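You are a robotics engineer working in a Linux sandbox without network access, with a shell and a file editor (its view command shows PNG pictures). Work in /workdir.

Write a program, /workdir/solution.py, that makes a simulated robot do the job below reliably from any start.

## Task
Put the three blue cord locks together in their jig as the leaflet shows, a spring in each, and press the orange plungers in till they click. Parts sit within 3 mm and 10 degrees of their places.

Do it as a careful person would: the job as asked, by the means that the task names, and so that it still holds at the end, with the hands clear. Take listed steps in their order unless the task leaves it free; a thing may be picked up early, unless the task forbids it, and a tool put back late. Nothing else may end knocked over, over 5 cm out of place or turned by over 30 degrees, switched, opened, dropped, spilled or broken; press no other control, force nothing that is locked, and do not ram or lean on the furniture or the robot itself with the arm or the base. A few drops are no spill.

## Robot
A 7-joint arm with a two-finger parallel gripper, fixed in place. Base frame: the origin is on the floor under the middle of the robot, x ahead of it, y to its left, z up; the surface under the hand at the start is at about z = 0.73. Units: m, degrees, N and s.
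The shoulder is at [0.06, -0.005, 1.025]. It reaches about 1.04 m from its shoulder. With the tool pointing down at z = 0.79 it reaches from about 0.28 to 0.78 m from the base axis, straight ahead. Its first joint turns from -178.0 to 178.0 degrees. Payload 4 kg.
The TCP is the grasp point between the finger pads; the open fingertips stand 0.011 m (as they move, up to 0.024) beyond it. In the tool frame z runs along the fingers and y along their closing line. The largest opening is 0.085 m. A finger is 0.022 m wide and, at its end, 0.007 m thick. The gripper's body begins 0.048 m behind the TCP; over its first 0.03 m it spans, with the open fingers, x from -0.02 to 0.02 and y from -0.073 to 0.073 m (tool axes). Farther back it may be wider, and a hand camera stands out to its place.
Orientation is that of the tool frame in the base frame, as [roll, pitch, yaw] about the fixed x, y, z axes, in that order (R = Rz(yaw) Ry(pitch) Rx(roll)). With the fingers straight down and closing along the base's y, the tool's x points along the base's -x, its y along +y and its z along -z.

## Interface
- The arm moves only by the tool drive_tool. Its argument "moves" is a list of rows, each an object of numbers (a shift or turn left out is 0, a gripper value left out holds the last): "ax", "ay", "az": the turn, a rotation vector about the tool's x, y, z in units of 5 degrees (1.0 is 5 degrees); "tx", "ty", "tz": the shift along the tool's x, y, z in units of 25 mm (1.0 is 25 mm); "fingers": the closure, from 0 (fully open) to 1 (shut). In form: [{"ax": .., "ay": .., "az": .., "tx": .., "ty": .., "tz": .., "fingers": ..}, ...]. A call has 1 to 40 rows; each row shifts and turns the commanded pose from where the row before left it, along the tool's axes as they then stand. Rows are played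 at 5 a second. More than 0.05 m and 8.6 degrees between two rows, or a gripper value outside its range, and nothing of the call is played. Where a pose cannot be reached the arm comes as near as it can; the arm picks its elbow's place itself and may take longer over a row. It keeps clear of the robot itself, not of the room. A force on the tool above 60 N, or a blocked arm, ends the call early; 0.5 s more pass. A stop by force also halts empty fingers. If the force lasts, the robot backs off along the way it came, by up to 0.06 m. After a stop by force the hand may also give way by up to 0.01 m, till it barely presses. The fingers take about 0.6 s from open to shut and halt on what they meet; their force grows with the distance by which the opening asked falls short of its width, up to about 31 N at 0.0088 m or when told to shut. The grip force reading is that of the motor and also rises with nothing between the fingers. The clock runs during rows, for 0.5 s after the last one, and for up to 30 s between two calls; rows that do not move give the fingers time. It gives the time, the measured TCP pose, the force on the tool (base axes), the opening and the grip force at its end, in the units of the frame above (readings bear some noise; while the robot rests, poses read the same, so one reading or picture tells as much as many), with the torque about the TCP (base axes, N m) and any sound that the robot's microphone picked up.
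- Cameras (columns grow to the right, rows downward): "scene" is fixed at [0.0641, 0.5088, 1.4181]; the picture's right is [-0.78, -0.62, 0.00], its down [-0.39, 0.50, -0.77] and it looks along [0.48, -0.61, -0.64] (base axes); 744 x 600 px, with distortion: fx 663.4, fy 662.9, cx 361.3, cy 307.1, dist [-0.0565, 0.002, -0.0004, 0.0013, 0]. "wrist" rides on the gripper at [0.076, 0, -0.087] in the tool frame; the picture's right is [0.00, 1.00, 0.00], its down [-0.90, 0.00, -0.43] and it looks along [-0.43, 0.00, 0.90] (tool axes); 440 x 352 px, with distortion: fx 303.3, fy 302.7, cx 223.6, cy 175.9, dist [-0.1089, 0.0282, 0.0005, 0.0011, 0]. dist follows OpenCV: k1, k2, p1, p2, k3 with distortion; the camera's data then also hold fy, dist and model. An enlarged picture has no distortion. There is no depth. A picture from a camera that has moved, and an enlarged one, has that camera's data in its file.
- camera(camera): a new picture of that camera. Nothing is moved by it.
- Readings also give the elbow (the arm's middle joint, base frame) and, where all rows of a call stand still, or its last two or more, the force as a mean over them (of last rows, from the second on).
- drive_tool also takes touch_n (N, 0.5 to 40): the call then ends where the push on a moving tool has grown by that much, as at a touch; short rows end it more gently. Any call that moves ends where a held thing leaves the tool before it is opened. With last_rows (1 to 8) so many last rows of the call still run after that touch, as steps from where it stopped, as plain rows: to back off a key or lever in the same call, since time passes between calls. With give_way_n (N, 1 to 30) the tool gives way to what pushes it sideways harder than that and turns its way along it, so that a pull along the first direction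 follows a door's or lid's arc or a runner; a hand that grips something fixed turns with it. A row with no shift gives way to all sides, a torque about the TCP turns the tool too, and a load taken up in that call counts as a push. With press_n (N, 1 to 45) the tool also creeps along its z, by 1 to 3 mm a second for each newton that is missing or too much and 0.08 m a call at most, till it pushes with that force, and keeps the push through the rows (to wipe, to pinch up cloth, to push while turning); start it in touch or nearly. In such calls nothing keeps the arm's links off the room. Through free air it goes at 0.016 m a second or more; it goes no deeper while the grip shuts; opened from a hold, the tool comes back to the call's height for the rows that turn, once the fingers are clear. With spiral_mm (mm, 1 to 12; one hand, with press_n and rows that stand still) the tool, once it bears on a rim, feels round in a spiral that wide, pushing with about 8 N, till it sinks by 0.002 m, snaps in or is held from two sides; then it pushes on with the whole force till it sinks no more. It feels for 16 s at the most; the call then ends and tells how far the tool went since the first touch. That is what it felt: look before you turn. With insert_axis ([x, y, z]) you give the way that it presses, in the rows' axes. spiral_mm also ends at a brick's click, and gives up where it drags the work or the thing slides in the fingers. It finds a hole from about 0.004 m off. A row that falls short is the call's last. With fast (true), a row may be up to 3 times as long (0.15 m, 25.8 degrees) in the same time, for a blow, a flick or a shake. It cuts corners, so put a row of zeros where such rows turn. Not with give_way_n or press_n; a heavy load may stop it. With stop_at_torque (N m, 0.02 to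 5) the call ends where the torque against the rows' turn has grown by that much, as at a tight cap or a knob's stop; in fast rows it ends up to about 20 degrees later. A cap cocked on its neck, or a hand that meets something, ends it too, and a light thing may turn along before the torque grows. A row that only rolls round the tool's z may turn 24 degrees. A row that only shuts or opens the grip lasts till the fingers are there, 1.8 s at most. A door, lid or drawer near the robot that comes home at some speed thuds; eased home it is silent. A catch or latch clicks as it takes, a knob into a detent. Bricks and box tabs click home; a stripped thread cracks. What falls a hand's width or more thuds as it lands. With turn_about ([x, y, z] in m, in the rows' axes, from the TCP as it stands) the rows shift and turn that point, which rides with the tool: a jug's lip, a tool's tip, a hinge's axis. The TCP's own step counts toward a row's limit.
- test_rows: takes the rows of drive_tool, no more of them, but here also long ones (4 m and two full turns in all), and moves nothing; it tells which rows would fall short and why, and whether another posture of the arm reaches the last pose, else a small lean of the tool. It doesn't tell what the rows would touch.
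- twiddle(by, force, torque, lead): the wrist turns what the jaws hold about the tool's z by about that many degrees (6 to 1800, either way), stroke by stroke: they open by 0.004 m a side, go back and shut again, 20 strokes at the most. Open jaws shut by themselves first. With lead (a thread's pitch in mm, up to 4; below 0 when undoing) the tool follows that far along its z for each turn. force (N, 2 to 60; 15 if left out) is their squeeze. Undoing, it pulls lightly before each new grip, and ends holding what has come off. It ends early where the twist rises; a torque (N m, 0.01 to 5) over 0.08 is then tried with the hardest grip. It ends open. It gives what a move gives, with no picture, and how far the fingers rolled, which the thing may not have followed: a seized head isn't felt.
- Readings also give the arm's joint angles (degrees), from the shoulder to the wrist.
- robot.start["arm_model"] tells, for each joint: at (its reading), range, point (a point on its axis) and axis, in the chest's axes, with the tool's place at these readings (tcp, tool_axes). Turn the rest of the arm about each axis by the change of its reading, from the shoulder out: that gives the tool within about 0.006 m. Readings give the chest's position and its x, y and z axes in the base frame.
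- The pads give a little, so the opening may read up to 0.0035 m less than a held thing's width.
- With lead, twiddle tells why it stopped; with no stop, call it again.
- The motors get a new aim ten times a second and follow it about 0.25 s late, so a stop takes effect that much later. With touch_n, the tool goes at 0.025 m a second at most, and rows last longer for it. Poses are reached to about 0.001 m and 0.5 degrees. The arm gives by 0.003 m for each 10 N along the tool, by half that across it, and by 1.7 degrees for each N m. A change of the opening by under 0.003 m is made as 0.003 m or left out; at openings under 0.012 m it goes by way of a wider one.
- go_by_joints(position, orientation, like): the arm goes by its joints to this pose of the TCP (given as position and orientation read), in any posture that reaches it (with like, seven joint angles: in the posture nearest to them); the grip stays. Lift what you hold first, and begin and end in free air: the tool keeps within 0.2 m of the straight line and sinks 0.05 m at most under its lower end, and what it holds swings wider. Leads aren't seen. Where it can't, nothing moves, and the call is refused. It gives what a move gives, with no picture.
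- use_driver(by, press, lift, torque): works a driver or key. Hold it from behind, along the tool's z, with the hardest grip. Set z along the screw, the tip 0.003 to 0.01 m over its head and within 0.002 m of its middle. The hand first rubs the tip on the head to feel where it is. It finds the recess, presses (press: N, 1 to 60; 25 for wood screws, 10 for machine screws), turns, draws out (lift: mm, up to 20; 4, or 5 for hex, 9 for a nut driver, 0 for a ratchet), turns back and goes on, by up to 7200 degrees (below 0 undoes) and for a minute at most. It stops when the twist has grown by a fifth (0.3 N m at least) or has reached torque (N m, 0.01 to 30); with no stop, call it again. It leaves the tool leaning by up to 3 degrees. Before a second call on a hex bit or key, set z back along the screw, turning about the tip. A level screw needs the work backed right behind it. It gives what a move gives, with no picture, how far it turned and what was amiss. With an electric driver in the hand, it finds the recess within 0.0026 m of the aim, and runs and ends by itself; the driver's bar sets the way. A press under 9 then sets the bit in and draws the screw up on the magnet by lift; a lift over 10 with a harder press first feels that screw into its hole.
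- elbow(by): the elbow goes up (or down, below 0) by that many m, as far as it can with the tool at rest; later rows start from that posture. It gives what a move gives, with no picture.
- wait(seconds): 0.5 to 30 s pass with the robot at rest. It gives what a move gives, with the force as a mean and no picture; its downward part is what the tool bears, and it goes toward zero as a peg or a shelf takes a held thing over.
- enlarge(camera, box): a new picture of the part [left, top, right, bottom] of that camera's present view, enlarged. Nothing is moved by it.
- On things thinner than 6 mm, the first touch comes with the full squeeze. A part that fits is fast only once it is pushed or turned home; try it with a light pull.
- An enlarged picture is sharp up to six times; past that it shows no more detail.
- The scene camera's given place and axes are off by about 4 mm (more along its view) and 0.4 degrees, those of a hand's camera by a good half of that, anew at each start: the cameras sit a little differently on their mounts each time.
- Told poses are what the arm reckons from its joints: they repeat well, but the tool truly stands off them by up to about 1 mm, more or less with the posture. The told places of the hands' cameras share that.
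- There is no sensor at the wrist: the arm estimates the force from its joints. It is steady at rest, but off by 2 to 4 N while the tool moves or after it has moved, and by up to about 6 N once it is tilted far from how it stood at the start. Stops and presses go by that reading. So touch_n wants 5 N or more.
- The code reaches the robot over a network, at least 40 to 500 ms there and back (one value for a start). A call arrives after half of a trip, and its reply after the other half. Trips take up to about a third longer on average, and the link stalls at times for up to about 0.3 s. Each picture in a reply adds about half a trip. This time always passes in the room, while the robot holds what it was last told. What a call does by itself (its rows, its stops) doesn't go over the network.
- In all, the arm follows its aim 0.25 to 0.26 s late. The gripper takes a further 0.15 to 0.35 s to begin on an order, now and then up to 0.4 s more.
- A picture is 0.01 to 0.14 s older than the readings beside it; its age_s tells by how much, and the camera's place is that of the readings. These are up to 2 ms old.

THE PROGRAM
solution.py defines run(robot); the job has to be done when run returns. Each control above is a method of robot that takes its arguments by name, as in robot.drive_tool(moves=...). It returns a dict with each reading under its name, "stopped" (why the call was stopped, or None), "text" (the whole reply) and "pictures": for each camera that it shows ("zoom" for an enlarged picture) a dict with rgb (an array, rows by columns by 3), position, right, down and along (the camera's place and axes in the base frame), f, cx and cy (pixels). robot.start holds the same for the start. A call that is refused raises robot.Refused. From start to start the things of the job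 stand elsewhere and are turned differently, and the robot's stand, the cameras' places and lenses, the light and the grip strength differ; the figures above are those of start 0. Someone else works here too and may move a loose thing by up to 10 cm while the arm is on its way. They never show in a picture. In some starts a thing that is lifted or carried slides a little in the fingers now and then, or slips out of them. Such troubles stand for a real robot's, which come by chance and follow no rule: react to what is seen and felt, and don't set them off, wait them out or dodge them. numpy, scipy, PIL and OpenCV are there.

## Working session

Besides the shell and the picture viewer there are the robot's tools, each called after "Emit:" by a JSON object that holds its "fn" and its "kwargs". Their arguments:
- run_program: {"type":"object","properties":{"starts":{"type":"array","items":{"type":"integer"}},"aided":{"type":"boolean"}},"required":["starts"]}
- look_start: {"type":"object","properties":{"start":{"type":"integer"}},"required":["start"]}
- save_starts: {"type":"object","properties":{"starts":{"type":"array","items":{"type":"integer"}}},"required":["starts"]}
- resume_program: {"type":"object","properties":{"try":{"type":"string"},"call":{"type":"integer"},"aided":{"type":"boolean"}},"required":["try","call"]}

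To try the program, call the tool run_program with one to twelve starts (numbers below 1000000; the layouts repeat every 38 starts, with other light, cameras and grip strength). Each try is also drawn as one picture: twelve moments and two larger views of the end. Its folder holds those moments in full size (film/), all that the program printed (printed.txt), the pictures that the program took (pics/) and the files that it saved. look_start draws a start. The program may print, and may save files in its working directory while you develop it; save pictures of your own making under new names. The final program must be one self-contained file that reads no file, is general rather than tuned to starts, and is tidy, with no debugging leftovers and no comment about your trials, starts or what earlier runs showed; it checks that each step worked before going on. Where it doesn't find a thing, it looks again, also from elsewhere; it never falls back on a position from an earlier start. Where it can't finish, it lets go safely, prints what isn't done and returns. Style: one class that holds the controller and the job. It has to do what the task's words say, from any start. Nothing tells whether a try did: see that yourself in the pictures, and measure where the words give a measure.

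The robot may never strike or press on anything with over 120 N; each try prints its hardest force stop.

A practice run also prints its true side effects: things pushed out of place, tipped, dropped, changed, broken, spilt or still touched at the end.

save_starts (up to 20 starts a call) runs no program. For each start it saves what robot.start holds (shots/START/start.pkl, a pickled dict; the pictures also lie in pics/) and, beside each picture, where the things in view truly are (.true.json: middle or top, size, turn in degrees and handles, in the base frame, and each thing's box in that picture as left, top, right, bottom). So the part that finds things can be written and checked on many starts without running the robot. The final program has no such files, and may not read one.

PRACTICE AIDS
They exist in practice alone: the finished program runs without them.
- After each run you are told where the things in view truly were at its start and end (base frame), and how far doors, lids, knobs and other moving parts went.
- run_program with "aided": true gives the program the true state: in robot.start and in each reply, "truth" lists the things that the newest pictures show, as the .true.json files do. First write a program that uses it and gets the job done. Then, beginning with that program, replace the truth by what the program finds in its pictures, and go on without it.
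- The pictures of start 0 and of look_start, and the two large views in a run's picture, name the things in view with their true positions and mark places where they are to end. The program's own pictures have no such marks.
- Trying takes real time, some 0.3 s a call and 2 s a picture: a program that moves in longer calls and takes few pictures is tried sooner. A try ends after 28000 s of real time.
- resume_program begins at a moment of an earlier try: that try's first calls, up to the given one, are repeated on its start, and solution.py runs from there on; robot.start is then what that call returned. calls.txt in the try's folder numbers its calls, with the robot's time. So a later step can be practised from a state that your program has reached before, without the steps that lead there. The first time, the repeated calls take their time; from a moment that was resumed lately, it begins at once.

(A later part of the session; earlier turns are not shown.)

Emit:
{"fn": "run_program", "kwargs": {"starts": [381,384,387,390,393,396,399,402,405,408,411,414], "aided": false}}

```text
start 381: the program ran to its end; ended at 489 s after 374 calls; force stops 0; side effects: none; picture: runs/034_start381/film.png
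truly, at the start (base frame, m): lock barrel middle [0.58, 0.182, 0.748], turned -125.0 degrees; barrel spring middle [0.57, -0.058, 0.738], turned -62.0 degrees; lock barrel middle [0.711, -0.063, 0.748], turned -29.0 degrees; barrel spring middle [0.475, 0.008, 0.738], turned -141.0 degrees; lock barrel middle [0.731, 0.05, 0.748], turned 4.0 degrees; barrel spring middle [0.575, 0.038, 0.738], turned -89.0 degrees; barrel plunger middle [0.548, -0.188, 0.746], turned -98.0 degrees; barrel plunger middle [0.569, -0.006, 0.746], turned -90.0 degrees; barrel plunger middle [0.487, 0.083, 0.746], turned 12.0 degrees; peg block middle [0.502, -0.019, 0.739], turned -100.0 degrees
truly, at the end (base frame, m): lock barrel middle [0.658, 0.085, 0.756], turned -91.0 degrees; lock barrel middle [0.658, 0.03, 0.756], turned -90.0 degrees; lock barrel middle [0.658, -0.025, 0.756], turned 90.0 degrees; barrel plunger middle [0.658, 0.085, 0.773], turned -91.0 degrees; barrel plunger middle [0.658, -0.025, 0.773], turned -90.0 degrees; barrel plunger middle [0.658, 0.03, 0.773], turned 89.0 degrees; barrel lock leaflet middle [0.881, 0.095, 0.863], turned -95.0 degrees; peg block middle [0.502, -0.019, 0.739], turned -100.0 degrees; red buckle socket middle [0.633, 0.448, 0.736], turned -82.0 degrees; box of d rings middle [0.968, -0.182, 0.83], turned -87.0 degrees; box of cord ends middle [0.968, -0.182, 0.79], turned -92.0 degrees; box of barrels middle [0.968, -0.182, 0.75], turned -90.0 degrees
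All three cord locks are together.

start 384: the program ran to its end; ended at 477 s after 366 calls; force stops 0; side effects: none; picture: runs/034_start384/film.png
truly, at the start (base frame, m): lock barrel middle [0.659, -0.029, 0.748], turned 129.0 degrees; barrel spring middle [0.672, 0.237, 0.738], turned -23.0 degrees; lock barrel middle [0.608, 0.169, 0.748], turned -179.0 degrees; barrel spring middle [0.401, -0.184, 0.738], turned 105.0 degrees; lock barrel middle [0.473, 0.1, 0.748], turned 176.0 degrees; barrel spring middle [0.502, -0.268, 0.738], turned 120.0 degrees; barrel plunger middle [0.534, -0.16, 0.746], turned -102.0 degrees; barrel plunger middle [0.538, -0.097, 0.746], turned -130.0 degrees; barrel plunger middle [0.472, -0.228, 0.746], turned 118.0 degrees; peg block middle [0.478, -0.02, 0.739], turned -90.0 degrees
truly, at the end (base frame, m): lock barrel middle [0.608, -0.075, 0.756], turned 90.0 degrees; lock barrel middle [0.608, 0.035, 0.756], turned -90.0 degrees; lock barrel middle [0.608, -0.02, 0.756], turned 90.0 degrees; barrel plunger middle [0.608, -0.02, 0.773], turned -91.0 degrees; barrel plunger middle [0.608, -0.075, 0.773], turned -90.0 degrees; barrel plunger middle [0.608, 0.035, 0.773], turned 89.0 degrees; peg block middle [0.478, -0.02, 0.739], turned -90.0 degrees; barrel lock leaflet middle [0.824, 0.041, 0.863], turned -91.0 degrees; red buckle socket middle [0.583, 0.398, 0.736], turned -82.0 degrees; box of d rings middle [0.918, -0.232, 0.83], turned -87.0 degrees
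Setback: a barrel is not where it was
All three cord locks are together.

start 387: the program ran to its end; ended at 804 s after 530 calls; force stops 0; side effects: none; picture: runs/034_start387/film.png
truly, at the start (base frame, m): lock barrel middle [0.589, 0.036, 0.748], turned 44.0 degrees; barrel spring middle [0.502, -0.152, 0.738], turned -176.0 degrees; lock barrel middle [0.454, -0.022, 0.748], turned 125.0 degrees; barrel spring middle [0.7, -0.175, 0.738], turned -35.0 degrees; lock barrel middle [0.572, 0.168, 0.748], turned 107.0 degrees; barrel spring middle [0.706, -0.109, 0.738], turned -18.0 degrees; barrel plunger middle [0.711, 0.02, 0.746], turned 65.0 degrees; barrel plunger middle [0.718, -0.038, 0.746], turned 131.0 degrees; barrel plunger middle [0.463, -0.124, 0.746], turned 124.0 degrees; peg block middle [0.528, -0.02, 0.739], turned -90.0 degrees; red buckle socket middle [0.633, 0.398, 0.736], turned -82.0 degrees; black buckle clip middle [0.511, 0.474, 0.736], turned -102.0 degrees
truly, at the end (base frame, m): lock barrel middle [0.658, -0.076, 0.756], turned 89.0 degrees; lock barrel middle [0.658, 0.035, 0.756], turned -90.0 degrees; lock barrel middle [0.658, -0.02, 0.756], turned 90.0 degrees; barrel plunger middle [0.658, -0.02, 0.773], turned 90.0 degrees; barrel plunger middle [0.658, -0.076, 0.773], turned 90.0 degrees; barrel plunger middle [0.658, 0.035, 0.773], turned 90.0 degrees; peg block middle [0.528, -0.02, 0.739], turned -90.0 degrees; barrel lock leaflet middle [0.901, 0.064, 0.863], turned -83.0 degrees; red buckle socket middle [0.633, 0.398, 0.736], turned -82.0 degrees; box of d rings middle [0.968, -0.232, 0.83], turned -87.0 degrees; box of cord ends middle [0.968, -0.232, 0.79], turned -92.0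 degrees; box of barrels middle [0.968, -0.232, 0.75], turned -90.0 degrees
Setback: the barrel left the fingers
Setback: the spring left the fingers
All three cord locks are together.

start 390: the program ran to its end; ended at 862 s after 474 calls; force stops 0; side effects: none; picture: runs/034_start390/film.png
truly, at the start (base frame, m): lock barrel middle [0.791, -0.03, 0.748], turned 23.0 degrees; barrel spring middle [0.487, 0.133, 0.738], turned 114.0 degrees; lock barrel middle [0.543, -0.133, 0.748], turned 137.0 degrees; barrel spring middle [0.662, -0.143, 0.736], turned -5.0 degrees; lock barrel middle [0.446, -0.087, 0.748], turned 8.0 degrees; barrel spring middle [0.627, -0.218, 0.738], turned 174.0 degrees; barrel plunger middle [0.717, -0.254, 0.746], turned 50.0 degrees; barrel plunger middle [0.74, -0.056, 0.746], turned 51.0 degrees; barrel plunger middle [0.449, -0.157, 0.746], turned -95.0 degrees
truly, at the end (base frame, m): lock barrel middle [0.658, 0.035, 0.756], turned -90.0 degrees; lock barrel middle [0.658, -0.075, 0.756], turned 90.0 degrees; lock barrel middle [0.658, -0.02, 0.756], turned 90.0 degrees; barrel plunger middle [0.658, 0.035, 0.773], turned 92.0 degrees; barrel plunger middle [0.658, -0.075, 0.773], turned 89.0 degrees; barrel plunger middle [0.658, -0.02, 0.773], turned -90.0 degrees; peg block middle [0.528, -0.02, 0.739], turned -90.0 degrees; barrel lock leaflet middle [0.927, 0.051, 0.863], turned -90.0 degrees; red buckle socket middle [0.633, 0.398, 0.736], turned -82.0 degrees; box of d rings middle [0.968, -0.232, 0.83], turned -87.0 degrees; box of cord ends middle [0.968, -0.232, 0.79], turned -92.0 degrees; box of barrels middle [0.968, -0.232, 0.75], turned -90.0 degrees
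Setback: the barrel left the fingers
Setback: the plunger left the fingers
All three cord locks are together.

start 393: the program ran to its end; ended at 717 s after 469 calls; force stops 0; side effects: none; picture: runs/034_start393/film.png
truly, at the start (base frame, m): lock barrel middle [0.462, 0.27, 0.748], turned 137.0 degrees; barrel spring middle [0.413, 0.249, 0.738], turned 36.0 degrees; lock barrel middle [0.685, 0.017, 0.748], turned -54.0 degrees; barrel spring middle [0.642, -0.12, 0.738], turned -164.0 degrees; lock barrel middle [0.413, 0.116, 0.748], turned 97.0 degrees; barrel spring middle [0.45, 0.02, 0.738], turned 34.0 degrees; barrel plunger middle [0.571, -0.009, 0.746], turned -35.0 degrees; barrel plunger middle [0.677, 0.126, 0.746], turned -167.0 degrees; barrel plunger middle [0.57, 0.101, 0.746], turned 30.0 degrees; peg block middle [0.478, 0.13, 0.739], turned -90.0 degrees; black buckle clip middle [0.461, 0.624, 0.736], turned -102.0 degrees; red buckle socket middle [0.583, 0.548, 0.736], turned -82.0 degrees
truly, at the end (base frame, m): lock barrel middle [0.608, 0.185, 0.756], turned 90.0 degrees; lock barrel middle [0.608, 0.075, 0.756], turned -90.0 degrees; lock barrel middle [0.608, 0.13, 0.756], turned 89.0 degrees; barrel plunger middle [0.608, 0.185, 0.773], turned -90.0 degrees; barrel plunger middle [0.608, 0.13, 0.773], turned -92.0 degrees; barrel plunger middle [0.608, 0.075, 0.773], turned 91.0 degrees; peg block middle [0.478, 0.13, 0.739], turned -90.0 degrees; barrel lock leaflet middle [0.869, 0.188, 0.863], turned -91.0 degrees; red buckle socket middle [0.583, 0.548, 0.736], turned -82.0 degrees; box of d rings middle [0.918, -0.082, 0.83], turned -87.0 degrees; box of cord ends middle [0.918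, -0.082, 0.79], turned -92.0 degrees; box of barrels middle [0.918, -0.082, 0.75], turned -90.0 degrees
Setback: a barrel is not where it was
Setback: the barrel left the fingers
Setback: the spring left the fingers
All three cord locks are together.

start 396: the program ran to its end; ended at 615 s after 395 calls; force stops 0; side effects: none; picture: runs/034_start396/film.png
truly, at the start (base frame, m): lock barrel middle [0.743, 0.032, 0.748], turned -154.0 degrees; barrel spring middle [0.574, -0.036, 0.738], turned -7.0 degrees; lock barrel middle [0.73, 0.116, 0.748], turned -104.0 degrees; barrel spring middle [0.621, -0.128, 0.738], turned -42.0 degrees; lock barrel middle [0.721, 0.294, 0.748], turned 85.0 degrees; barrel spring middle [0.693, 0.117, 0.738], turned 41.0 degrees; barrel plunger middle [0.631, 0.214, 0.746], turned -171.0 degrees; barrel plunger middle [0.696, -0.134, 0.746], turned 138.0 degrees; barrel plunger middle [0.785, -0.016, 0.746], turned 177.0 degrees; peg block middle [0.528, 0.03, 0.739], turned -90.0 degrees
truly, at the end (base frame, m): lock barrel middle [0.658, -0.025, 0.756], turned -91.0 degrees; lock barrel middle [0.658, 0.031, 0.756], turned -90.0 degrees; lock barrel middle [0.658, 0.085, 0.756], turned 89.0 degrees; barrel plunger middle [0.658, 0.085, 0.773], turned -91.0 degrees; barrel plunger middle [0.658, 0.031, 0.773], turned 88.0 degrees; barrel plunger middle [0.658, -0.025, 0.773], turned 89.0 degrees; peg block middle [0.528, 0.03, 0.739], turned -90.0 degrees; barrel lock leaflet middle [0.926, 0.114, 0.863], turned -92.0 degrees; red buckle socket middle [0.633, 0.448, 0.736], turned -82.0 degrees; box of cord ends middle [0.968, -0.182, 0.79], turned -92.0 degrees; box of barrels middle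 [0.968, -0.182, 0.75], turned -90.0 degrees
All three cord locks are together.

start 399: the program ran to its end; ended at 612 s after 423 calls; force stops 0; side effects: none; picture: runs/034_start399/film.png
truly, at the start (base frame, m): lock barrel middle [0.624, 0.306, 0.748], turned 69.0 degrees; barrel spring middle [0.356, 0.118, 0.738], turned 150.0 degrees; lock barrel middle [0.369, 0.286, 0.748], turned 14.0 degrees; barrel spring middle [0.652, -0.024, 0.738], turned 41.0 degrees; lock barrel middle [0.376, -0.075, 0.748], turned 169.0 degrees; barrel spring middle [0.5, -0.05, 0.738], turned 61.0 degrees; barrel plunger middle [0.516, 0.198, 0.746], turned -156.0 degrees; barrel plunger middle [0.643, 0.088, 0.746], turned -165.0 degrees; barrel plunger middle [0.578, 0.227, 0.746], turned 6.0 degrees; red buckle socket middle [0.533, 0.498, 0.736], turned -82.0 degrees; black buckle clip middle [0.411, 0.574, 0.736], turned -102.0 degrees; peg block middle [0.428, 0.08, 0.739], turned -90.0 degrees; yellow buckle clip middle [0.506, 0.581, 0.736], turned -80.0 degrees; yellow cord toggle middle [0.403, 0.685, 0.747], turned -40.0 degrees; green buckle socket middle [0.623, 0.582, 0.736], turned -96.0 degrees
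truly, at the end (base frame, m): lock barrel middle [0.558, 0.025, 0.756], turned 89.0 degrees; lock barrel middle [0.558, 0.135, 0.756], turned 90.0 degrees; lock barrel middle [0.559, 0.08, 0.756], turned 90.0 degrees; barrel plunger middle [0.559, 0.08, 0.773], turned -89.0 degrees; barrel plunger middle [0.558, 0.025, 0.773], turned -90.0 degrees; barrel plunger middle [0.558, 0.135, 0.773], turned 91.0 degrees; peg block middle [0.428, 0.08, 0.739], turned -90.0 degrees; barrel lock leaflet middle [0.783, 0.142, 0.863], turned -93.0 degrees; red buckle socket middle [0.533, 0.498, 0.736], turned -82.0 degrees; box of d rings middle [0.868, -0.132, 0.83], turned -87.0 degrees; box of cord ends middle [0.868, -0.132, 0.79], turned -92.0 degrees; box of barrels middle [0.868, -0.132, 0.75], turned -90.0 degrees
Setback: the spring left the fingers
Setback: the spring left the fingers
All three cord locks are together.

start 402: the program ran to its end; ended at 510 s after 388 calls; force stops 0; side effects: none; picture: runs/034_start402/film.png
truly, at the start (base frame, m): lock barrel middle [0.692, 0.234, 0.748], turned -84.0 degrees; barrel spring middle [0.544, -0.117, 0.738], turned 65.0 degrees; lock barrel middle [0.661, -0.034, 0.748], turned 80.0 degrees; barrel spring middle [0.552, -0.055, 0.738], turned 127.0 degrees; lock barrel middle [0.517, 0.11, 0.748], turned 53.0 degrees; barrel spring middle [0.566, -0.152, 0.738], turned -37.0 degrees; barrel plunger middle [0.402, -0.147, 0.746], turned 8.0 degrees; barrel plunger middle [0.593, -0.248, 0.746], turned -45.0 degrees; barrel plunger middle [0.727, -0.187, 0.746], turned 116.0 degrees; peg block middle [0.478, -0.02, 0.739], turned -90.0 degrees; red buckle socket middle [0.583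, 0.398, 0.736], turned -82.0 degrees
truly, at the end (base frame, m): lock barrel middle [0.608, 0.036, 0.756], turned -90.0 degrees; lock barrel middle [0.608, -0.075, 0.756], turned 90.0 degrees; lock barrel middle [0.608, -0.02, 0.756], turned 90.0 degrees; barrel plunger middle [0.608, 0.036, 0.773], turned 89.0 degrees; barrel plunger middle [0.608, -0.02, 0.773], turned -92.0 degrees; barrel plunger middle [0.608, -0.075, 0.773], turned 90.0 degrees; peg block middle [0.478, -0.02, 0.739], turned -90.0 degrees; barrel lock leaflet middle [0.856, 0.067, 0.863], turned -95.0 degrees; red buckle socket middle [0.583, 0.398, 0.736], turned -82.0 degrees; box of d rings middle [0.918, -0.232, 0.83], turned -87.0 degrees; box of cord ends middle [0.918, -0.232, 0.79], turned -92.0 degrees; box of barrels middle [0.918, -0.232, 0.75], turned -90.0 degrees
Setback: a barrel is not where it was
All three cord locks are together.

start 405: the program ran to its end; ended at 586 s after 371 calls; force stops 0; side effects: none; picture: runs/034_start405/film.png
truly, at the start (base frame, m): lock barrel middle [0.774, 0.066, 0.748], turned 135.0 degrees; barrel spring middle [0.502, -0.149, 0.738], turned 142.0 degrees; lock barrel middle [0.506, 0.218, 0.748], turned -13.0 degrees; barrel spring middle [0.677, 0.266, 0.738], turned -131.0 degrees; lock barrel middle [0.599, 0.159, 0.748], turned -54.0 degrees; barrel spring middle [0.595, -0.081, 0.738], turned -75.0 degrees; barrel plunger middle [0.526, -0.108, 0.746], turned -158.0 degrees; barrel plunger middle [0.652, -0.096, 0.746], turned -153.0 degrees; barrel plunger middle [0.768, -0.078, 0.746], turned 101.0 degrees
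truly, at the end (base frame, m): lock barrel middle [0.658, 0.081, 0.756], turned 90.0 degrees; lock barrel middle [0.658, 0.135, 0.756], turned -91.0 degrees; lock barrel middle [0.658, 0.025, 0.756], turned -90.0 degrees; barrel plunger middle [0.658, 0.135, 0.773], turned -93.0 degrees; barrel plunger middle [0.658, 0.025, 0.773], turned -92.0 degrees; barrel plunger middle [0.658, 0.081, 0.773], turned 89.0 degrees; peg block middle [0.528, 0.08, 0.739], turned -90.0 degrees; barrel lock leaflet middle [0.911, 0.14, 0.863], turned -91.0 degrees; red buckle socket middle [0.633, 0.498, 0.736], turned -82.0 degrees; box of d rings middle [0.968, -0.132, 0.83], turned -87.0 degrees; box of cord ends middle [0.968, -0.132, 0.79], turned -92.0 degrees; box of barrels middle [0.968, -0.132, 0.75], turned -90.0 degrees
Setback: a plunger is not where it was
All three cord locks are together.

start 408: the program ran to its end; ended at 528 s after 423 calls; force stops 0; side effects: none; picture: runs/034_start408/film.png
truly, at the start (base frame, m): lock barrel middle [0.68, 0.419, 0.748], turned 93.0 degrees; barrel spring middle [0.626, 0.142, 0.738], turned 128.0 degrees; lock barrel middle [0.503, 0.112, 0.748], turned -85.0 degrees; barrel spring middle [0.539, -0.043, 0.738], turned 52.0 degrees; lock barrel middle [0.663, 0.058, 0.748], turned -159.0 degrees; barrel spring middle [0.622, -0.151, 0.738], turned -53.0 degrees; barrel plunger middle [0.697, 0.29, 0.746], turned -28.0 degrees; barrel plunger middle [0.617, -0.2, 0.746], turned 71.0 degrees; barrel plunger middle [0.699, -0.065, 0.746], turned 112.0 degrees
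truly, at the end (base frame, m): lock barrel middle [0.708, 0.136, 0.756], turned 90.0 degrees; lock barrel middle [0.708, 0.08, 0.756], turned -90.0 degrees; lock barrel middle [0.709, 0.025, 0.756], turned -90.0 degrees; barrel plunger middle [0.708, 0.08, 0.773], turned -90.0 degrees; barrel plunger middle [0.708, 0.136, 0.773], turned 90.0 degrees; barrel plunger middle [0.709, 0.025, 0.773], turned 88.0 degrees; peg block middle [0.578, 0.08, 0.739], turned -90.0 degrees; barrel lock leaflet middle [0.941, 0.153, 0.863], turned -89.0 degrees; red buckle socket middle [0.683, 0.498, 0.736], turned -82.0 degrees; box of barrels middle [1.018, -0.132, 0.75], turned -90.0 degrees
Setback: a barrel is not where it was
All three cord locks are together.

start 411: the program ran to its end; ended at 590 s after 434 calls; force stops 0; side effects: none; picture: runs/034_start411/film.png
truly, at the start (base frame, m): lock barrel middle [0.67, 0.113, 0.748], turned 86.0 degrees; barrel spring middle [0.568, -0.166, 0.738], turned -162.0 degrees; lock barrel middle [0.77, 0.255, 0.748], turned -52.0 degrees; barrel spring middle [0.747, 0.124, 0.738], turned 178.0 degrees; lock barrel middle [0.547, 0.292, 0.748], turned -158.0 degrees; barrel spring middle [0.723, -0.034, 0.738], turned 74.0 degrees; barrel plunger middle [0.693, 0.28, 0.746], turned -26.0 degrees; barrel plunger middle [0.73, 0.182, 0.746], turned 6.0 degrees; barrel plunger middle [0.765, -0.047, 0.746], turned -160.0 degrees; peg block middle [0.578, 0.08, 0.739], turned -90.0 degrees; barrel lock leaflet middle [0.946, 0.141, 0.863], turned -92.0 degrees
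truly, at the end (base frame, m): lock barrel middle [0.708, 0.025, 0.756], turned 90.0 degrees; lock barrel middle [0.708, 0.135, 0.756], turned -89.0 degrees; lock barrel middle [0.708, 0.08, 0.756], turned -89.0 degrees; barrel plunger middle [0.708, 0.135, 0.773], turned -88.0 degrees; barrel plunger middle [0.708, 0.025, 0.773], turned 89.0 degrees; barrel plunger middle [0.708, 0.08, 0.773], turned -90.0 degrees; peg block middle [0.578, 0.08, 0.739], turned -90.0 degrees; barrel lock leaflet middle [0.946, 0.141, 0.863], turned -92.0 degrees; red buckle socket middle [0.683, 0.498, 0.736], turned -82.0 degrees; box of d rings middle [1.018, -0.132, 0.83], turned -87.0 degrees; box of cord ends middle [1.018, -0.132, 0.79], turned -92.0 degrees; box of barrels middle [1.018, -0.132, 0.75], turned -90.0 degrees
Setback: a plunger is not where it was
All three cord locks are together.

start 414: the program ran to its end; ended at 553 s after 393 calls; force stops 0; side effects: none; picture: runs/034_start414/film.png
truly, at the start (base frame, m): lock barrel middle [0.602, -0.177, 0.748], turned -27.0 degrees; barrel spring middle [0.59, 0.054, 0.738], turned 111.0 degrees; lock barrel middle [0.56, 0.111, 0.748], turned 145.0 degrees; barrel spring middle [0.769, 0.099, 0.738], turned 10.0 degrees; lock barrel middle [0.72, 0.012, 0.748], turned 26.0 degrees; barrel spring middle [0.532, 0.15, 0.738], turned 58.0 degrees; barrel plunger middle [0.468, -0.065, 0.746], turned 142.0 degrees; barrel plunger middle [0.633, -0.344, 0.746], turned -10.0 degrees; barrel plunger middle [0.592, -0.079, 0.746], turned 3.0 degrees; black buckle clip middle [0.511, 0.424, 0.736], turned -102.0 degrees; red buckle socket middle [0.633, 0.348, 0.736], turned -82.0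 degrees; yellow buckle clip middle [0.606, 0.431, 0.736], turned -80.0 degrees; yellow cord toggle middle [0.503, 0.535, 0.747], turned -40.0 degrees
truly, at the end (base frame, m): lock barrel middle [0.658, -0.125, 0.756], turned -90.0 degrees; lock barrel middle [0.658, -0.015, 0.756], turned 91.0 degrees; lock barrel middle [0.658, -0.07, 0.756], turned 90.0 degrees; barrel plunger middle [0.658, -0.07, 0.773], turned 90.0 degrees; barrel plunger middle [0.658, -0.015, 0.773], turned -88.0 degrees; barrel plunger middle [0.658, -0.125, 0.773], turned 88.0 degrees; peg block middle [0.528, -0.07, 0.739], turned -90.0 degrees; barrel lock leaflet middle [0.928, 0.03, 0.863], turned -92.0 degrees; red buckle socket middle [0.633, 0.348, 0.736], turned -82.0 degrees; box of d rings middle [0.968, -0.282, 0.83], turned -87.0 degrees; box of cord ends middle [0.968, -0.282, 0.79], turned -92.0 degrees; box of barrels middle [0.968, -0.282, 0.75], turned -90.0 degrees
Setback: a barrel is not where it was
All three cord locks are together.
```

Emit:
{"fn": "run_program", "kwargs": {"starts": [382,385,388,391,394,397,400,403,406,409,412,415], "aided": false}}

```text
start 382: the program ran to its end; ended at 569 s after 368 calls; force stops 0; side effects: none; picture: runs/035_start382/film.png
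truly, at the start (base frame, m): lock barrel middle [0.569, 0.111, 0.748], turned -73.0 degrees; barrel spring middle [0.729, 0.022, 0.738], turned -165.0 degrees; lock barrel middle [0.679, 0.076, 0.748], turned -155.0 degrees; barrel spring middle [0.412, 0.149, 0.738], turned -45.0 degrees; lock barrel middle [0.554, 0.361, 0.748], turned -133.0 degrees; barrel spring middle [0.458, -0.024, 0.738], turned -52.0 degrees; barrel plunger middle [0.547, 0.052, 0.746], turned 73.0 degrees; barrel plunger middle [0.535, -0.148, 0.746], turned -5.0 degrees; barrel plunger middle [0.506, -0.007, 0.746], turned -175.0 degrees; peg block middle [0.478, 0.13, 0.739], turned -90.0 degrees; red buckle socket middle [0.583, 0.548, 0.736], turned -82.0 degrees; barrel lock leaflet middle [0.855, 0.194, 0.863], turned -89.0 degrees; black buckle clip middle [0.461, 0.624, 0.736], turned -102.0 degrees
truly, at the end (base frame, m): lock barrel middle [0.608, 0.075, 0.756], turned -90.0 degrees; lock barrel middle [0.608, 0.13, 0.756], turned -90.0 degrees; lock barrel middle [0.608, 0.185, 0.756], turned -90.0 degrees; barrel plunger middle [0.608, 0.075, 0.773], turned 88.0 degrees; barrel plunger middle [0.608, 0.185, 0.773], turned -91.0 degrees; barrel plunger middle [0.608, 0.13, 0.773], turned -90.0 degrees; peg block middle [0.478, 0.13, 0.739], turned -90.0 degrees; barrel lock leaflet middle [0.855, 0.194, 0.863], turned -89.0 degrees; red buckle socket middle [0.583, 0.548, 0.736], turned -82.0 degrees; box of d rings middle [0.918, -0.082, 0.83], turned -87.0 degrees; box of cord ends middle [0.918, -0.082, 0.79], turned -92.0 degrees; box of barrels middle [0.918, -0.082, 0.75], turned -90.0 degrees
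All three cord locks are together.

start 385: the program ran to its end; ended at 570 s after 381 calls; force stops 0; side effects: none; picture: runs/035_start385/film.png
truly, at the start (base frame, m): lock barrel middle [0.723, -0.098, 0.748], turned 76.0 degrees; barrel spring middle [0.621, -0.224, 0.738], turned 120.0 degrees; lock barrel middle [0.635, 0.174, 0.748], turned -54.0 degrees; barrel spring middle [0.721, 0.033, 0.738], turned 101.0 degrees; lock barrel middle [0.597, 0.088, 0.748], turned 144.0 degrees; barrel spring middle [0.744, -0.206, 0.738], turned -38.0 degrees; barrel plunger middle [0.456, -0.093, 0.746], turned -18.0 degrees; barrel plunger middle [0.618, -0.083, 0.746], turned -78.0 degrees; barrel plunger middle [0.608, -0.159, 0.746], turned -130.0 degrees; peg block middle [0.528, -0.02, 0.739], turned -90.0 degrees
truly, at the end (base frame, m): lock barrel middle [0.658, -0.075, 0.756], turned 90.0 degrees; lock barrel middle [0.658, 0.035, 0.756], turned -90.0 degrees; lock barrel middle [0.658, -0.02, 0.756], turned 91.0 degrees; barrel plunger middle [0.658, 0.035, 0.773], turned -88.0 degrees; barrel plunger middle [0.658, -0.075, 0.773], turned -90.0 degrees; barrel plunger middle [0.658, -0.02, 0.773], turned -90.0 degrees; peg block middle [0.528, -0.02, 0.739], turned -90.0 degrees; barrel lock leaflet middle [0.893, 0.074, 0.863], turned -94.0 degrees; red buckle socket middle [0.633, 0.398, 0.736], turned -82.0 degrees; box of d rings middle [0.968, -0.232, 0.83], turned -87.0 degrees; box of cord ends middle [0.968, -0.232, 0.79], turned -92.0 degrees; box of barrels middle [0.968, -0.232, 0.75], turned -90.0 degrees
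All three cord locks are together.

start 388: the program ran to its end; ended at 494 s after 372 calls; force stops 0; side effects: none; picture: runs/035_start388/film.png
truly, at the start (base frame, m): lock barrel middle [0.729, 0.079, 0.748], turned -104.0 degrees; barrel spring middle [0.515, 0.042, 0.738], turned 72.0 degrees; lock barrel middle [0.451, 0.196, 0.748], turned -118.0 degrees; barrel spring middle [0.592, 0.007, 0.738], turned -31.0 degrees; lock barrel middle [0.727, 0.238, 0.748], turned 0.0 degrees; barrel spring middle [0.539, 0.395, 0.738], turned 116.0 degrees; barrel plunger middle [0.738, 0.157, 0.746], turned 37.0 degrees; barrel plunger middle [0.686, -0.031, 0.746], turned 42.0 degrees; barrel plunger middle [0.566, -0.116, 0.746], turned -170.0 degrees; peg block middle [0.528, 0.13, 0.739], turned -90.0 degrees
truly, at the end (base frame, m): lock barrel middle [0.658, 0.075, 0.756], turned -90.0 degrees; lock barrel middle [0.658, 0.185, 0.756], turned -90.0 degrees; lock barrel middle [0.658, 0.131, 0.756], turned 91.0 degrees; barrel plunger middle [0.658, 0.075, 0.773], turned 92.0 degrees; barrel plunger middle [0.658, 0.131, 0.773], turned 91.0 degrees; barrel plunger middle [0.658, 0.185, 0.773], turned -90.0 degrees; peg block middle [0.528, 0.13, 0.739], turned -90.0 degrees; barrel lock leaflet middle [0.926, 0.199, 0.863], turned -89.0 degrees; red buckle socket middle [0.633, 0.548, 0.736], turned -82.0 degrees; box of d rings middle [0.968, -0.082, 0.83], turned -87.0 degrees; box of cord ends middle [0.968, -0.082, 0.79], turned -92.0 degrees; box of barrels middle [0.968, -0.082, 0.75], turned -90.0 degrees
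Setback: the plunger left the fingers
All three cord locks are together.

start 391: the program ran to its end; ended at 616 s after 407 calls; force stops 0; side effects: none; picture: runs/035_start391/film.png
truly, at the start (base frame, m): lock barrel middle [0.527, 0.18, 0.748], turned 60.0 degrees; barrel spring middle [0.671, 0.253, 0.738], turned 119.0 degrees; lock barrel middle [0.462, 0.367, 0.748], turned 48.0 degrees; barrel spring middle [0.585, 0.138, 0.746], turned 41.0 degrees; lock barrel middle [0.534, -0.008, 0.748], turned -64.0 degrees; barrel spring middle [0.616, -0.044, 0.738], turned -69.0 degrees; barrel plunger middle [0.736, -0.187, 0.746], turned -128.0 degrees; barrel plunger middle [0.582, -0.088, 0.746], turned 129.0 degrees; barrel plunger middle [0.565, 0.07, 0.746], turned 59.0 degrees; peg block middle [0.478, 0.08, 0.739], turned -90.0 degrees; barrel lock leaflet middle [0.881, 0.137, 0.863], turned -91.0 degrees
truly, at the end (base frame, m): lock barrel middle [0.608, 0.08, 0.756], turned 90.0 degrees; lock barrel middle [0.608, 0.135, 0.756], turned 91.0 degrees; lock barrel middle [0.608, 0.025, 0.756], turned -90.0 degrees; barrel plunger middle [0.608, 0.135, 0.773], turned -89.0 degrees; barrel plunger middle [0.608, 0.08, 0.773], turned 89.0 degrees; barrel plunger middle [0.608, 0.025, 0.773], turned 88.0 degrees; peg block middle [0.478, 0.08, 0.739], turned -90.0 degrees; barrel lock leaflet middle [0.881, 0.137, 0.863], turned -91.0 degrees; red buckle socket middle [0.583, 0.498, 0.736], turned -82.0 degrees; box of d rings middle [0.918, -0.132, 0.83], turned -87.0 degrees; box of cord ends middle [0.918, -0.132, 0.79], turned -92.0 degrees; box of barrels middle [0.918, -0.132, 0.75], turned -90.0 degrees
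All three cord locks are together.

start 394: the program ran to its end; ended at 552 s after 379 calls; force stops 0; side effects: none; picture: runs/035_start394/film.png
truly, at the start (base frame, m): lock barrel middle [0.596, -0.162, 0.748], turned -86.0 degrees; barrel spring middle [0.548, -0.235, 0.738], turned -1.0 degrees; lock barrel middle [0.72, -0.019, 0.748], turned -120.0 degrees; barrel spring middle [0.662, 0.128, 0.738], turned -137.0 degrees; lock barrel middle [0.53, -0.015, 0.748], turned -33.0 degrees; barrel spring middle [0.584, 0.166, 0.738], turned 173.0 degrees; barrel plunger middle [0.772, -0.183, 0.746], turned 130.0 degrees; barrel plunger middle [0.601, -0.03, 0.746], turned 66.0 degrees; barrel plunger middle [0.441, -0.067, 0.746], turned -117.0 degrees; peg block middle [0.554, 0.097, 0.739], turned -117.0 degrees
truly, at the end (base frame, m): lock barrel middle [0.658, 0.035, 0.756], turned -90.0 degrees; lock barrel middle [0.658, -0.074, 0.756], turned -90.0 degrees; lock barrel middle [0.658, -0.02, 0.756], turned -90.0 degrees; barrel plunger middle [0.658, 0.035, 0.773], turned 93.0 degrees; barrel plunger middle [0.658, -0.074, 0.773], turned 90.0 degrees; barrel plunger middle [0.658, -0.02, 0.773], turned -88.0 degrees; peg block middle [0.554, 0.097, 0.739], turned -117.0 degrees; barrel lock leaflet middle [0.879, 0.075, 0.863], turned -91.0 degrees; box of d rings middle [0.968, -0.232, 0.83], turned -87.0 degrees; box of cord ends middle [0.968, -0.232, 0.79], turned -92.0 degrees
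All three cord locks are together.

start 397: the program ran to its end; ended at 519 s after 391 calls; force stops 0; side effects: none; picture: runs/035_start397/film.png
truly, at the start (base frame, m): lock barrel middle [0.758, 0.009, 0.748], turned 16.0 degrees; barrel spring middle [0.513, 0.09, 0.738], turned 79.0 degrees; lock barrel middle [0.563, 0.078, 0.748], turned -100.0 degrees; barrel spring middle [0.638, -0.206, 0.738], turned 31.0 degrees; lock barrel middle [0.528, -0.031, 0.748], turned 101.0 degrees; barrel spring middle [0.752, 0.102, 0.738], turned 64.0 degrees; barrel plunger middle [0.763, -0.134, 0.746], turned 120.0 degrees; barrel plunger middle [0.584, -0.131, 0.746], turned -112.0 degrees; barrel plunger middle [0.649, -0.307, 0.746], turned -171.0 degrees; peg block middle [0.578, -0.02, 0.739], turned -90.0 degrees
truly, at the end (base frame, m): lock barrel middle [0.708, -0.075, 0.756], turned 90.0 degrees; lock barrel middle [0.708, 0.035, 0.756], turned -91.0 degrees; lock barrel middle [0.708, -0.02, 0.756], turned 90.0 degrees; barrel plunger middle [0.708, -0.075, 0.773], turned 89.0 degrees; barrel plunger middle [0.708, -0.02, 0.773], turned -91.0 degrees; barrel plunger middle [0.708, 0.035, 0.773], turned -93.0 degrees; peg block middle [0.578, -0.02, 0.739], turned -90.0 degrees; barrel lock leaflet middle [0.927, 0.058, 0.863], turned -81.0 degrees; red buckle socket middle [0.683, 0.398, 0.736], turned -82.0 degrees; box of d rings middle [1.018, -0.232, 0.83], turned -87.0 degrees; box of cord ends middle [1.018, -0.232, 0.79], turned -92.0 degrees; box of barrels middle [1.018, -0.232, 0.75], turned -90.0 degrees
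Setback: a barrel is not where it was
All three cord locks are together.

start 400: the program ran to its end; ended at 731 s after 438 calls; force stops 0; side effects: none; picture: runs/035_start400/film.png
truly, at the start (base frame, m): lock barrel middle [0.493, 0.201, 0.748], turned -141.0 degrees; barrel spring middle [0.611, 0.128, 0.738], turned 141.0 degrees; lock barrel middle [0.729, 0.322, 0.748], turned 106.0 degrees; barrel spring middle [0.569, -0.191, 0.738], turned 148.0 degrees; lock barrel middle [0.609, 0.286, 0.748], turned 70.0 degrees; barrel spring middle [0.759, 0.24, 0.738], turned 63.0 degrees; barrel plunger middle [0.757, 0.103, 0.746], turned -20.0 degrees; barrel plunger middle [0.541, -0.041, 0.746], turned -137.0 degrees; barrel plunger middle [0.696, 0.02, 0.746], turned 52.0 degrees; peg block middle [0.528, 0.08, 0.739], turned -90.0 degrees
truly, at the end (base frame, m): lock barrel middle [0.658, 0.025, 0.756], turned -90.0 degrees; lock barrel middle [0.658, 0.135, 0.756], turned 90.0 degrees; lock barrel middle [0.658, 0.08, 0.756], turned 90.0 degrees; barrel plunger middle [0.658, 0.025, 0.773], turned -89.0 degrees; barrel plunger middle [0.658, 0.135, 0.773], turned -91.0 degrees; barrel plunger middle [0.658, 0.08, 0.773], turned 89.0 degrees; peg block middle [0.528, 0.08, 0.739], turned -90.0 degrees; barrel lock leaflet middle [0.918, 0.147, 0.863], turned -91.0 degrees; red buckle socket middle [0.633, 0.498, 0.736], turned -82.0 degrees; box of d rings middle [0.968, -0.132, 0.83], turned -87.0 degrees; box of cord ends middle [0.968, -0.132, 0.79], turned -92.0 degrees; box of barrels middle [0.968, -0.132, 0.75], turned -90.0 degrees
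All three cord locks are together.

start 403: the program ran to its end; ended at 546 s after 427 calls; force stops 0; side effects: none; picture: runs/035_start403/film.png
truly, at the start (base frame, m): lock barrel middle [0.347, -0.035, 0.748], turned -152.0 degrees; barrel spring middle [0.635, -0.001, 0.738], turned -105.0 degrees; lock barrel middle [0.469, 0.104, 0.748], turned 130.0 degrees; barrel spring middle [0.514, -0.352, 0.738], turned -10.0 degrees; lock barrel middle [0.605, -0.165, 0.748], turned 64.0 degrees; barrel spring middle [0.437, 0.153, 0.738], turned -94.0 degrees; barrel plunger middle [0.397, -0.207, 0.746], turned 61.0 degrees; barrel plunger middle [0.356, 0.036, 0.746], turned -3.0 degrees; barrel plunger middle [0.562, -0.226, 0.746], turned -115.0 degrees; peg block middle [0.428, -0.07, 0.739], turned -90.0 degrees; barrel lock leaflet middle [0.834, -0.003, 0.863], turned -91.0 degrees; box of d rings middle [0.868, -0.282, 0.83], turned -87.0 degrees
truly, at the end (base frame, m): lock barrel middle [0.558, -0.015, 0.756], turned -90.0 degrees; lock barrel middle [0.558, -0.07, 0.756], turned 91.0 degrees; lock barrel middle [0.558, -0.125, 0.756], turned 91.0 degrees; barrel plunger middle [0.558, -0.07, 0.773], turned 92.0 degrees; barrel plunger middle [0.558, -0.015, 0.773], turned -91.0 degrees; barrel plunger middle [0.558, -0.125, 0.773], turned -90.0 degrees; peg block middle [0.428, -0.07, 0.739], turned -90.0 degrees; barrel lock leaflet middle [0.834, -0.003, 0.863], turned -91.0 degrees; red buckle socket middle [0.533, 0.348, 0.736], turned -82.0 degrees; box of d rings middle [0.868, -0.282, 0.83], turned -87.0 degrees; box of cord ends middle [0.868, -0.282, 0.79], turned -92.0 degrees; box of barrels middle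 [0.868, -0.282, 0.75], turned -90.0 degrees
All three cord locks are together.

start 406: the program ran to its end; ended at 552 s after 410 calls; force stops 0; side effects: none; picture: runs/035_start406/film.png
truly, at the start (base frame, m): lock barrel middle [0.601, -0.095, 0.748], turned 21.0 degrees; barrel spring middle [0.736, -0.042, 0.738], turned -165.0 degrees; lock barrel middle [0.468, 0.11, 0.748], turned -52.0 degrees; barrel spring middle [0.612, 0.03, 0.738], turned 84.0 degrees; lock barrel middle [0.534, -0.182, 0.748], turned -149.0 degrees; barrel spring middle [0.518, 0.096, 0.738], turned 103.0 degrees; barrel plunger middle [0.598, -0.245, 0.746], turned 179.0 degrees; barrel plunger middle [0.71, -0.124, 0.746], turned 11.0 degrees; barrel plunger middle [0.768, -0.227, 0.746], turned 61.0 degrees; peg block middle [0.528, -0.07, 0.739], turned -90.0 degrees
truly, at the end (base frame, m): lock barrel middle [0.658, -0.126, 0.756], turned 88.0 degrees; lock barrel middle [0.658, -0.015, 0.756], turned -90.0 degrees; lock barrel middle [0.658, -0.07, 0.756], turned -90.0 degrees; barrel plunger middle [0.658, -0.07, 0.773], turned 91.0 degrees; barrel plunger middle [0.658, -0.126, 0.773], turned 87.0 degrees; barrel plunger middle [0.658, -0.015, 0.773], turned 90.0 degrees; peg block middle [0.528, -0.07, 0.739], turned -90.0 degrees; barrel lock leaflet middle [0.916, 0.032, 0.863], turned -88.0 degrees; red buckle socket middle [0.633, 0.348, 0.736], turned -82.0 degrees; box of d rings middle [0.968, -0.282, 0.83], turned -87.0 degrees; box of cord ends middle [0.968, -0.282, 0.79], turned -92.0 degrees; box of barrels middle [0.968, -0.282, 0.75], turned -90.0 degrees
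Setback: the plunger left the fingers
All three cord locks are together.

start 409: the program ran to its end; ended at 510 s after 403 calls; force stops 0; side effects: none; picture: runs/035_start409/film.png
truly, at the start (base frame, m): lock barrel middle [0.699, 0.091, 0.748], turned -46.0 degrees; barrel spring middle [0.605, 0.005, 0.746], turned 106.0 degrees; lock barrel middle [0.575, 0.325, 0.748], turned -119.0 degrees; barrel spring middle [0.556, -0.041, 0.738], turned -62.0 degrees; lock barrel middle [0.668, -0.006, 0.748], turned -69.0 degrees; barrel spring middle [0.509, -0.209, 0.738], turned -18.0 degrees; barrel plunger middle [0.598, -0.147, 0.746], turned -93.0 degrees; barrel plunger middle [0.46, -0.086, 0.746], turned -88.0 degrees; barrel plunger middle [0.664, -0.132, 0.746], turned -121.0 degrees; peg block middle [0.478, 0.03, 0.739], turned -90.0 degrees
truly, at the end (base frame, m): lock barrel middle [0.608, 0.03, 0.756], turned -90.0 degrees; lock barrel middle [0.608, 0.086, 0.756], turned -90.0 degrees; lock barrel middle [0.608, -0.025, 0.756], turned -90.0 degrees; barrel plunger middle [0.608, 0.03, 0.773], turned -92.0 degrees; barrel plunger middle [0.608, 0.086, 0.773], turned -90.0 degrees; barrel plunger middle [0.608, -0.025, 0.773], turned -92.0 degrees; peg block middle [0.478, 0.03, 0.739], turned -90.0 degrees; barrel lock leaflet middle [0.843, 0.114, 0.863], turned -86.0 degrees; red buckle socket middle [0.583, 0.448, 0.736], turned -82.0 degrees; box of d rings middle [0.918, -0.182, 0.83], turned -87.0 degrees; box of cord ends middle [0.918, -0.182, 0.79], turned -92.0 degrees; box of barrels middle [0.918, -0.182, 0.75], turned -90.0 degrees
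All three cord locks are together.

start 412: the program ran to its end; ended at 894 s after 646 calls; force stops 0; side effects: none; picture: runs/035_start412/film.png
truly, at the start (base frame, m): lock barrel middle [0.604, 0.17, 0.748], turned 105.0 degrees; barrel spring middle [0.583, -0.113, 0.736], turned 81.0 degrees; lock barrel middle [0.669, 0.121, 0.748], turned 59.0 degrees; barrel spring middle [0.777, -0.131, 0.738], turned 66.0 degrees; lock barrel middle [0.826, 0.139, 0.748], turned 84.0 degrees; barrel spring middle [0.696, 0.034, 0.738], turned 146.0 degrees; barrel plunger middle [0.66, -0.242, 0.746], turned 125.0 degrees; barrel plunger middle [0.817, -0.063, 0.746], turned 164.0 degrees; barrel plunger middle [0.55, 0.02, 0.746], turned -59.0 degrees; black buckle clip middle [0.611, 0.474, 0.736], turned -102.0 degrees; red buckle socket middle [0.733, 0.398, 0.736], turned -82.0 degrees; yellow buckle clip middle [0.706, 0.481, 0.736], turned -80.0 degrees
truly, at the end (base frame, m): lock barrel middle [0.758, -0.02, 0.756], turned 91.0 degrees; lock barrel middle [0.758, -0.075, 0.756], turned 90.0 degrees; lock barrel middle [0.758, 0.035, 0.756], turned 90.0 degrees; barrel plunger middle [0.758, -0.02, 0.773], turned 90.0 degrees; barrel plunger middle [0.758, 0.035, 0.773], turned 89.0 degrees; barrel plunger middle [0.758, -0.075, 0.773], turned -88.0 degrees; peg block middle [0.625, -0.117, 0.739], turned -104.0 degrees; barrel lock leaflet middle [1.015, 0.054, 0.863], turned -86.0 degrees; red buckle socket middle [0.733, 0.398, 0.736], turned -82.0 degrees; box of d rings middle [1.068, -0.232, 0.83], turned -87.0 degrees; box of cord ends middle [1.068, -0.232, 0.79], turned -92.0 degrees; box of barrels middle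 [1.068, -0.232, 0.75], turned -90.0 degrees
Setback: the spring left the fingers
All three cord locks are together.

start 415: the program ran to its end; ended at 511 s after 380 calls; force stops 0; side effects: none; picture: runs/035_start415/film.png
truly, at the start (base frame, m): lock barrel middle [0.68, 0.165, 0.748], turned 140.0 degrees; barrel spring middle [0.605, -0.302, 0.738], turned -122.0 degrees; lock barrel middle [0.727, 0.092, 0.748], turned -11.0 degrees; barrel spring middle [0.612, 0.225, 0.738], turned 152.0 degrees; lock barrel middle [0.474, 0.193, 0.748], turned 178.0 degrees; barrel spring middle [0.637, -0.265, 0.738], turned -130.0 degrees; barrel plunger middle [0.693, -0.25, 0.746], turned -30.0 degrees; barrel plunger middle [0.702, -0.107, 0.746], turned -59.0 degrees; barrel plunger middle [0.545, -0.282, 0.746], turned -146.0 degrees; peg block middle [0.528, -0.02, 0.739], turned -90.0 degrees
truly, at the end (base frame, m): lock barrel middle [0.658, -0.02, 0.756], turned 90.0 degrees; lock barrel middle [0.658, -0.076, 0.756], turned -91.0 degrees; lock barrel middle [0.658, 0.035, 0.756], turned 90.0 degrees; barrel plunger middle [0.658, -0.02, 0.773], turned -90.0 degrees; barrel plunger middle [0.658, -0.076, 0.773], turned -92.0 degrees; barrel plunger middle [0.658, 0.035, 0.773], turned -89.0 degrees; peg block middle [0.528, -0.02, 0.739], turned -90.0 degrees; barrel lock leaflet middle [0.903, 0.066, 0.863], turned -85.0 degrees; red buckle socket middle [0.633, 0.398, 0.736], turned -82.0 degrees; box of d rings middle [0.968, -0.232, 0.83], turned -87.0 degrees; box of cord ends middle [0.968, -0.232, 0.79], turned -92.0 degrees; box of barrels middle [0.968, -0.232, 0.75], turned -90.0 degrees
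All three cord locks are together.
```

View /workdir/runs/035_start412/film.png

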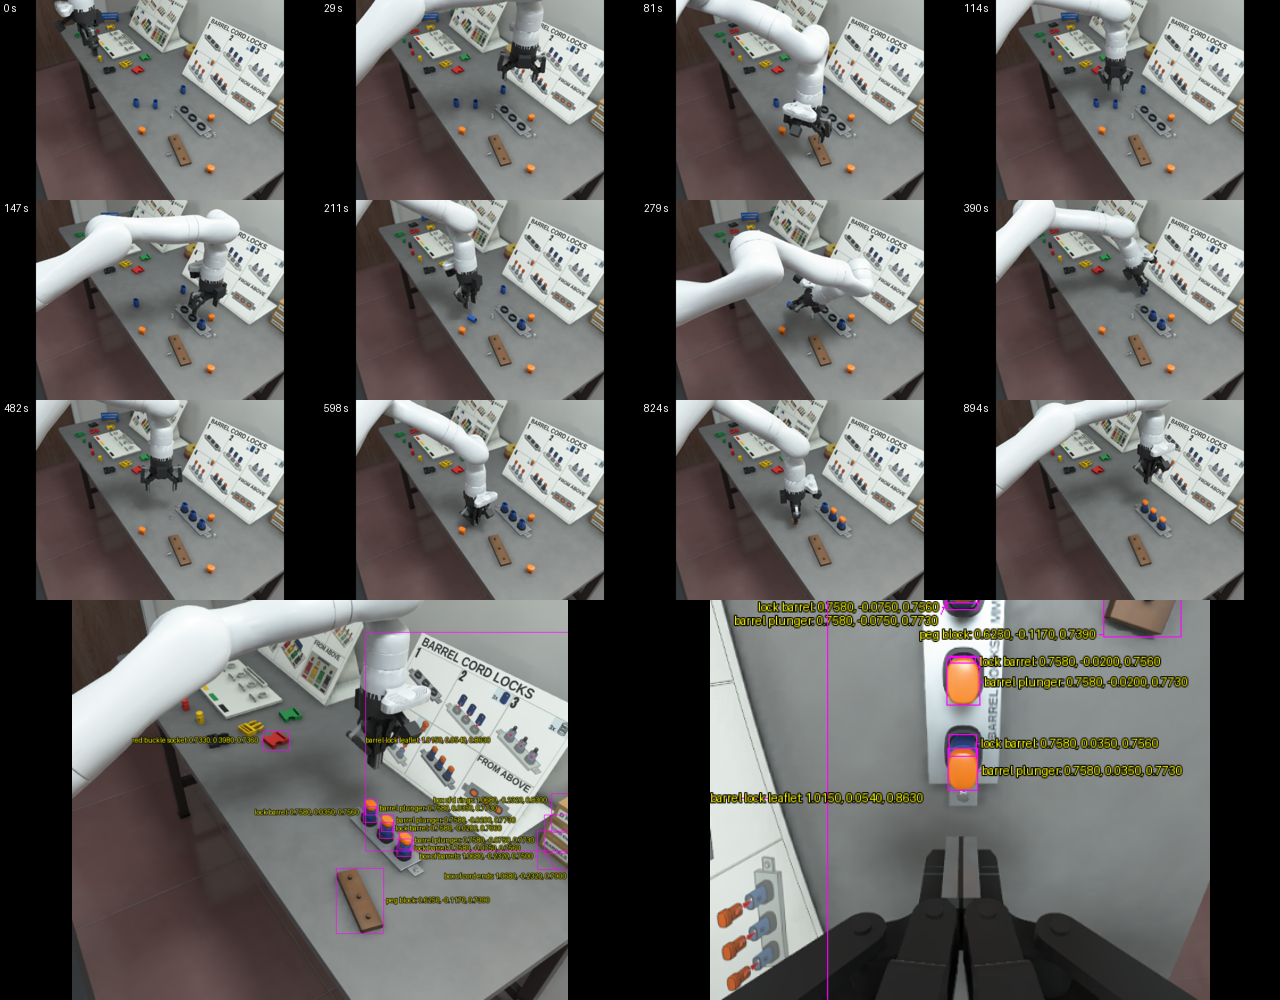

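Emit:
{"fn": "run_program", "kwargs": {"starts": [416,417], "aided": false}}

```text
start 416: the program ran to its end; ended at 764 s after 449 calls; force stops 0; side effects: none; picture: runs/036_start416/film.png
truly, at the start (base frame, m): lock barrel middle [0.502, -0.102, 0.748], turned 139.0 degrees; barrel spring middle [0.686, -0.232, 0.738], turned 22.0 degrees; lock barrel middle [0.638, 0.218, 0.748], turned -10.0 degrees; barrel spring middle [0.622, 0.099, 0.738], turned 38.0 degrees; lock barrel middle [0.665, -0.096, 0.748], turned 12.0 degrees; barrel spring middle [0.813, 0.097, 0.738], turned -154.0 degrees; barrel plunger middle [0.618, -0.217, 0.746], turned 76.0 degrees; barrel plunger middle [0.648, -0.363, 0.746], turned 0.0 degrees; barrel plunger middle [0.743, -0.321, 0.746], turned 71.0 degrees; peg block middle [0.578, -0.07, 0.739], turned -90.0 degrees
truly, at the end (base frame, m): lock barrel middle [0.708, -0.07, 0.756], turned 90.0 degrees; lock barrel middle [0.708, -0.015, 0.756], turned 90.0 degrees; lock barrel middle [0.708, -0.126, 0.756], turned 88.0 degrees; barrel plunger middle [0.708, -0.126, 0.773], turned 88.0 degrees; barrel plunger middle [0.708, -0.07, 0.773], turned -90.0 degrees; barrel plunger middle [0.708, -0.015, 0.773], turned 90.0 degrees; peg block middle [0.578, -0.07, 0.739], turned -90.0 degrees; barrel lock leaflet middle [0.967, 0.006, 0.863], turned -85.0 degrees; red buckle socket middle [0.683, 0.348, 0.736], turned -82.0 degrees; box of d rings middle [1.018, -0.282, 0.83], turned -87.0 degrees; box of cord ends middle [1.018, -0.282, 0.79], turned -92.0 degrees; box of barrels middle [1.018, -0.282, 0.75], turned -90.0 degrees
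Setback: the barrel left the fingers
All three cord locks are together.

start 417: the program ran to its end; ended at 610 s after 434 calls; force stops 0; side effects: none; picture: runs/036_start417/film.png
truly, at the start (base frame, m): lock barrel middle [0.62, 0.088, 0.748], turned 19.0 degrees; barrel spring middle [0.626, -0.032, 0.738], turned -175.0 degrees; lock barrel middle [0.501, -0.104, 0.748], turned 165.0 degrees; barrel spring middle [0.636, 0.038, 0.738], turned 116.0 degrees; lock barrel middle [0.526, 0.086, 0.748], turned -63.0 degrees; barrel spring middle [0.657, 0.25, 0.738], turned 89.0 degrees; barrel plunger middle [0.768, -0.001, 0.746], turned 4.0 degrees; barrel plunger middle [0.644, -0.26, 0.746], turned 71.0 degrees; barrel plunger middle [0.574, 0.145, 0.746], turned 53.0 degrees; peg block middle [0.578, -0.02, 0.739], turned -90.0 degrees
truly, at the end (base frame, m): lock barrel middle [0.708, -0.075, 0.756], turned 90.0 degrees; lock barrel middle [0.708, 0.035, 0.756], turned 90.0 degrees; lock barrel middle [0.708, -0.02, 0.756], turned -90.0 degrees; barrel plunger middle [0.708, -0.075, 0.773], turned 87.0 degrees; barrel plunger middle [0.708, 0.035, 0.773], turned 86.0 degrees; barrel plunger middle [0.708, -0.02, 0.773], turned 88.0 degrees; peg block middle [0.578, -0.02, 0.739], turned -90.0 degrees; barrel lock leaflet middle [0.978, 0.083, 0.863], turned -92.0 degrees; red buckle socket middle [0.683, 0.398, 0.736], turned -82.0 degrees; box of d rings middle [1.018, -0.232, 0.83], turned -87.0 degrees; box of cord ends middle [1.018, -0.232, 0.79], turned -92.0 degrees; box of barrels middle [1.018, -0.232, 0.75], turned -90.0 degrees
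Setback: the spring left the fingers
Setback: the spring left the fingers
All three cord locks are together.
```

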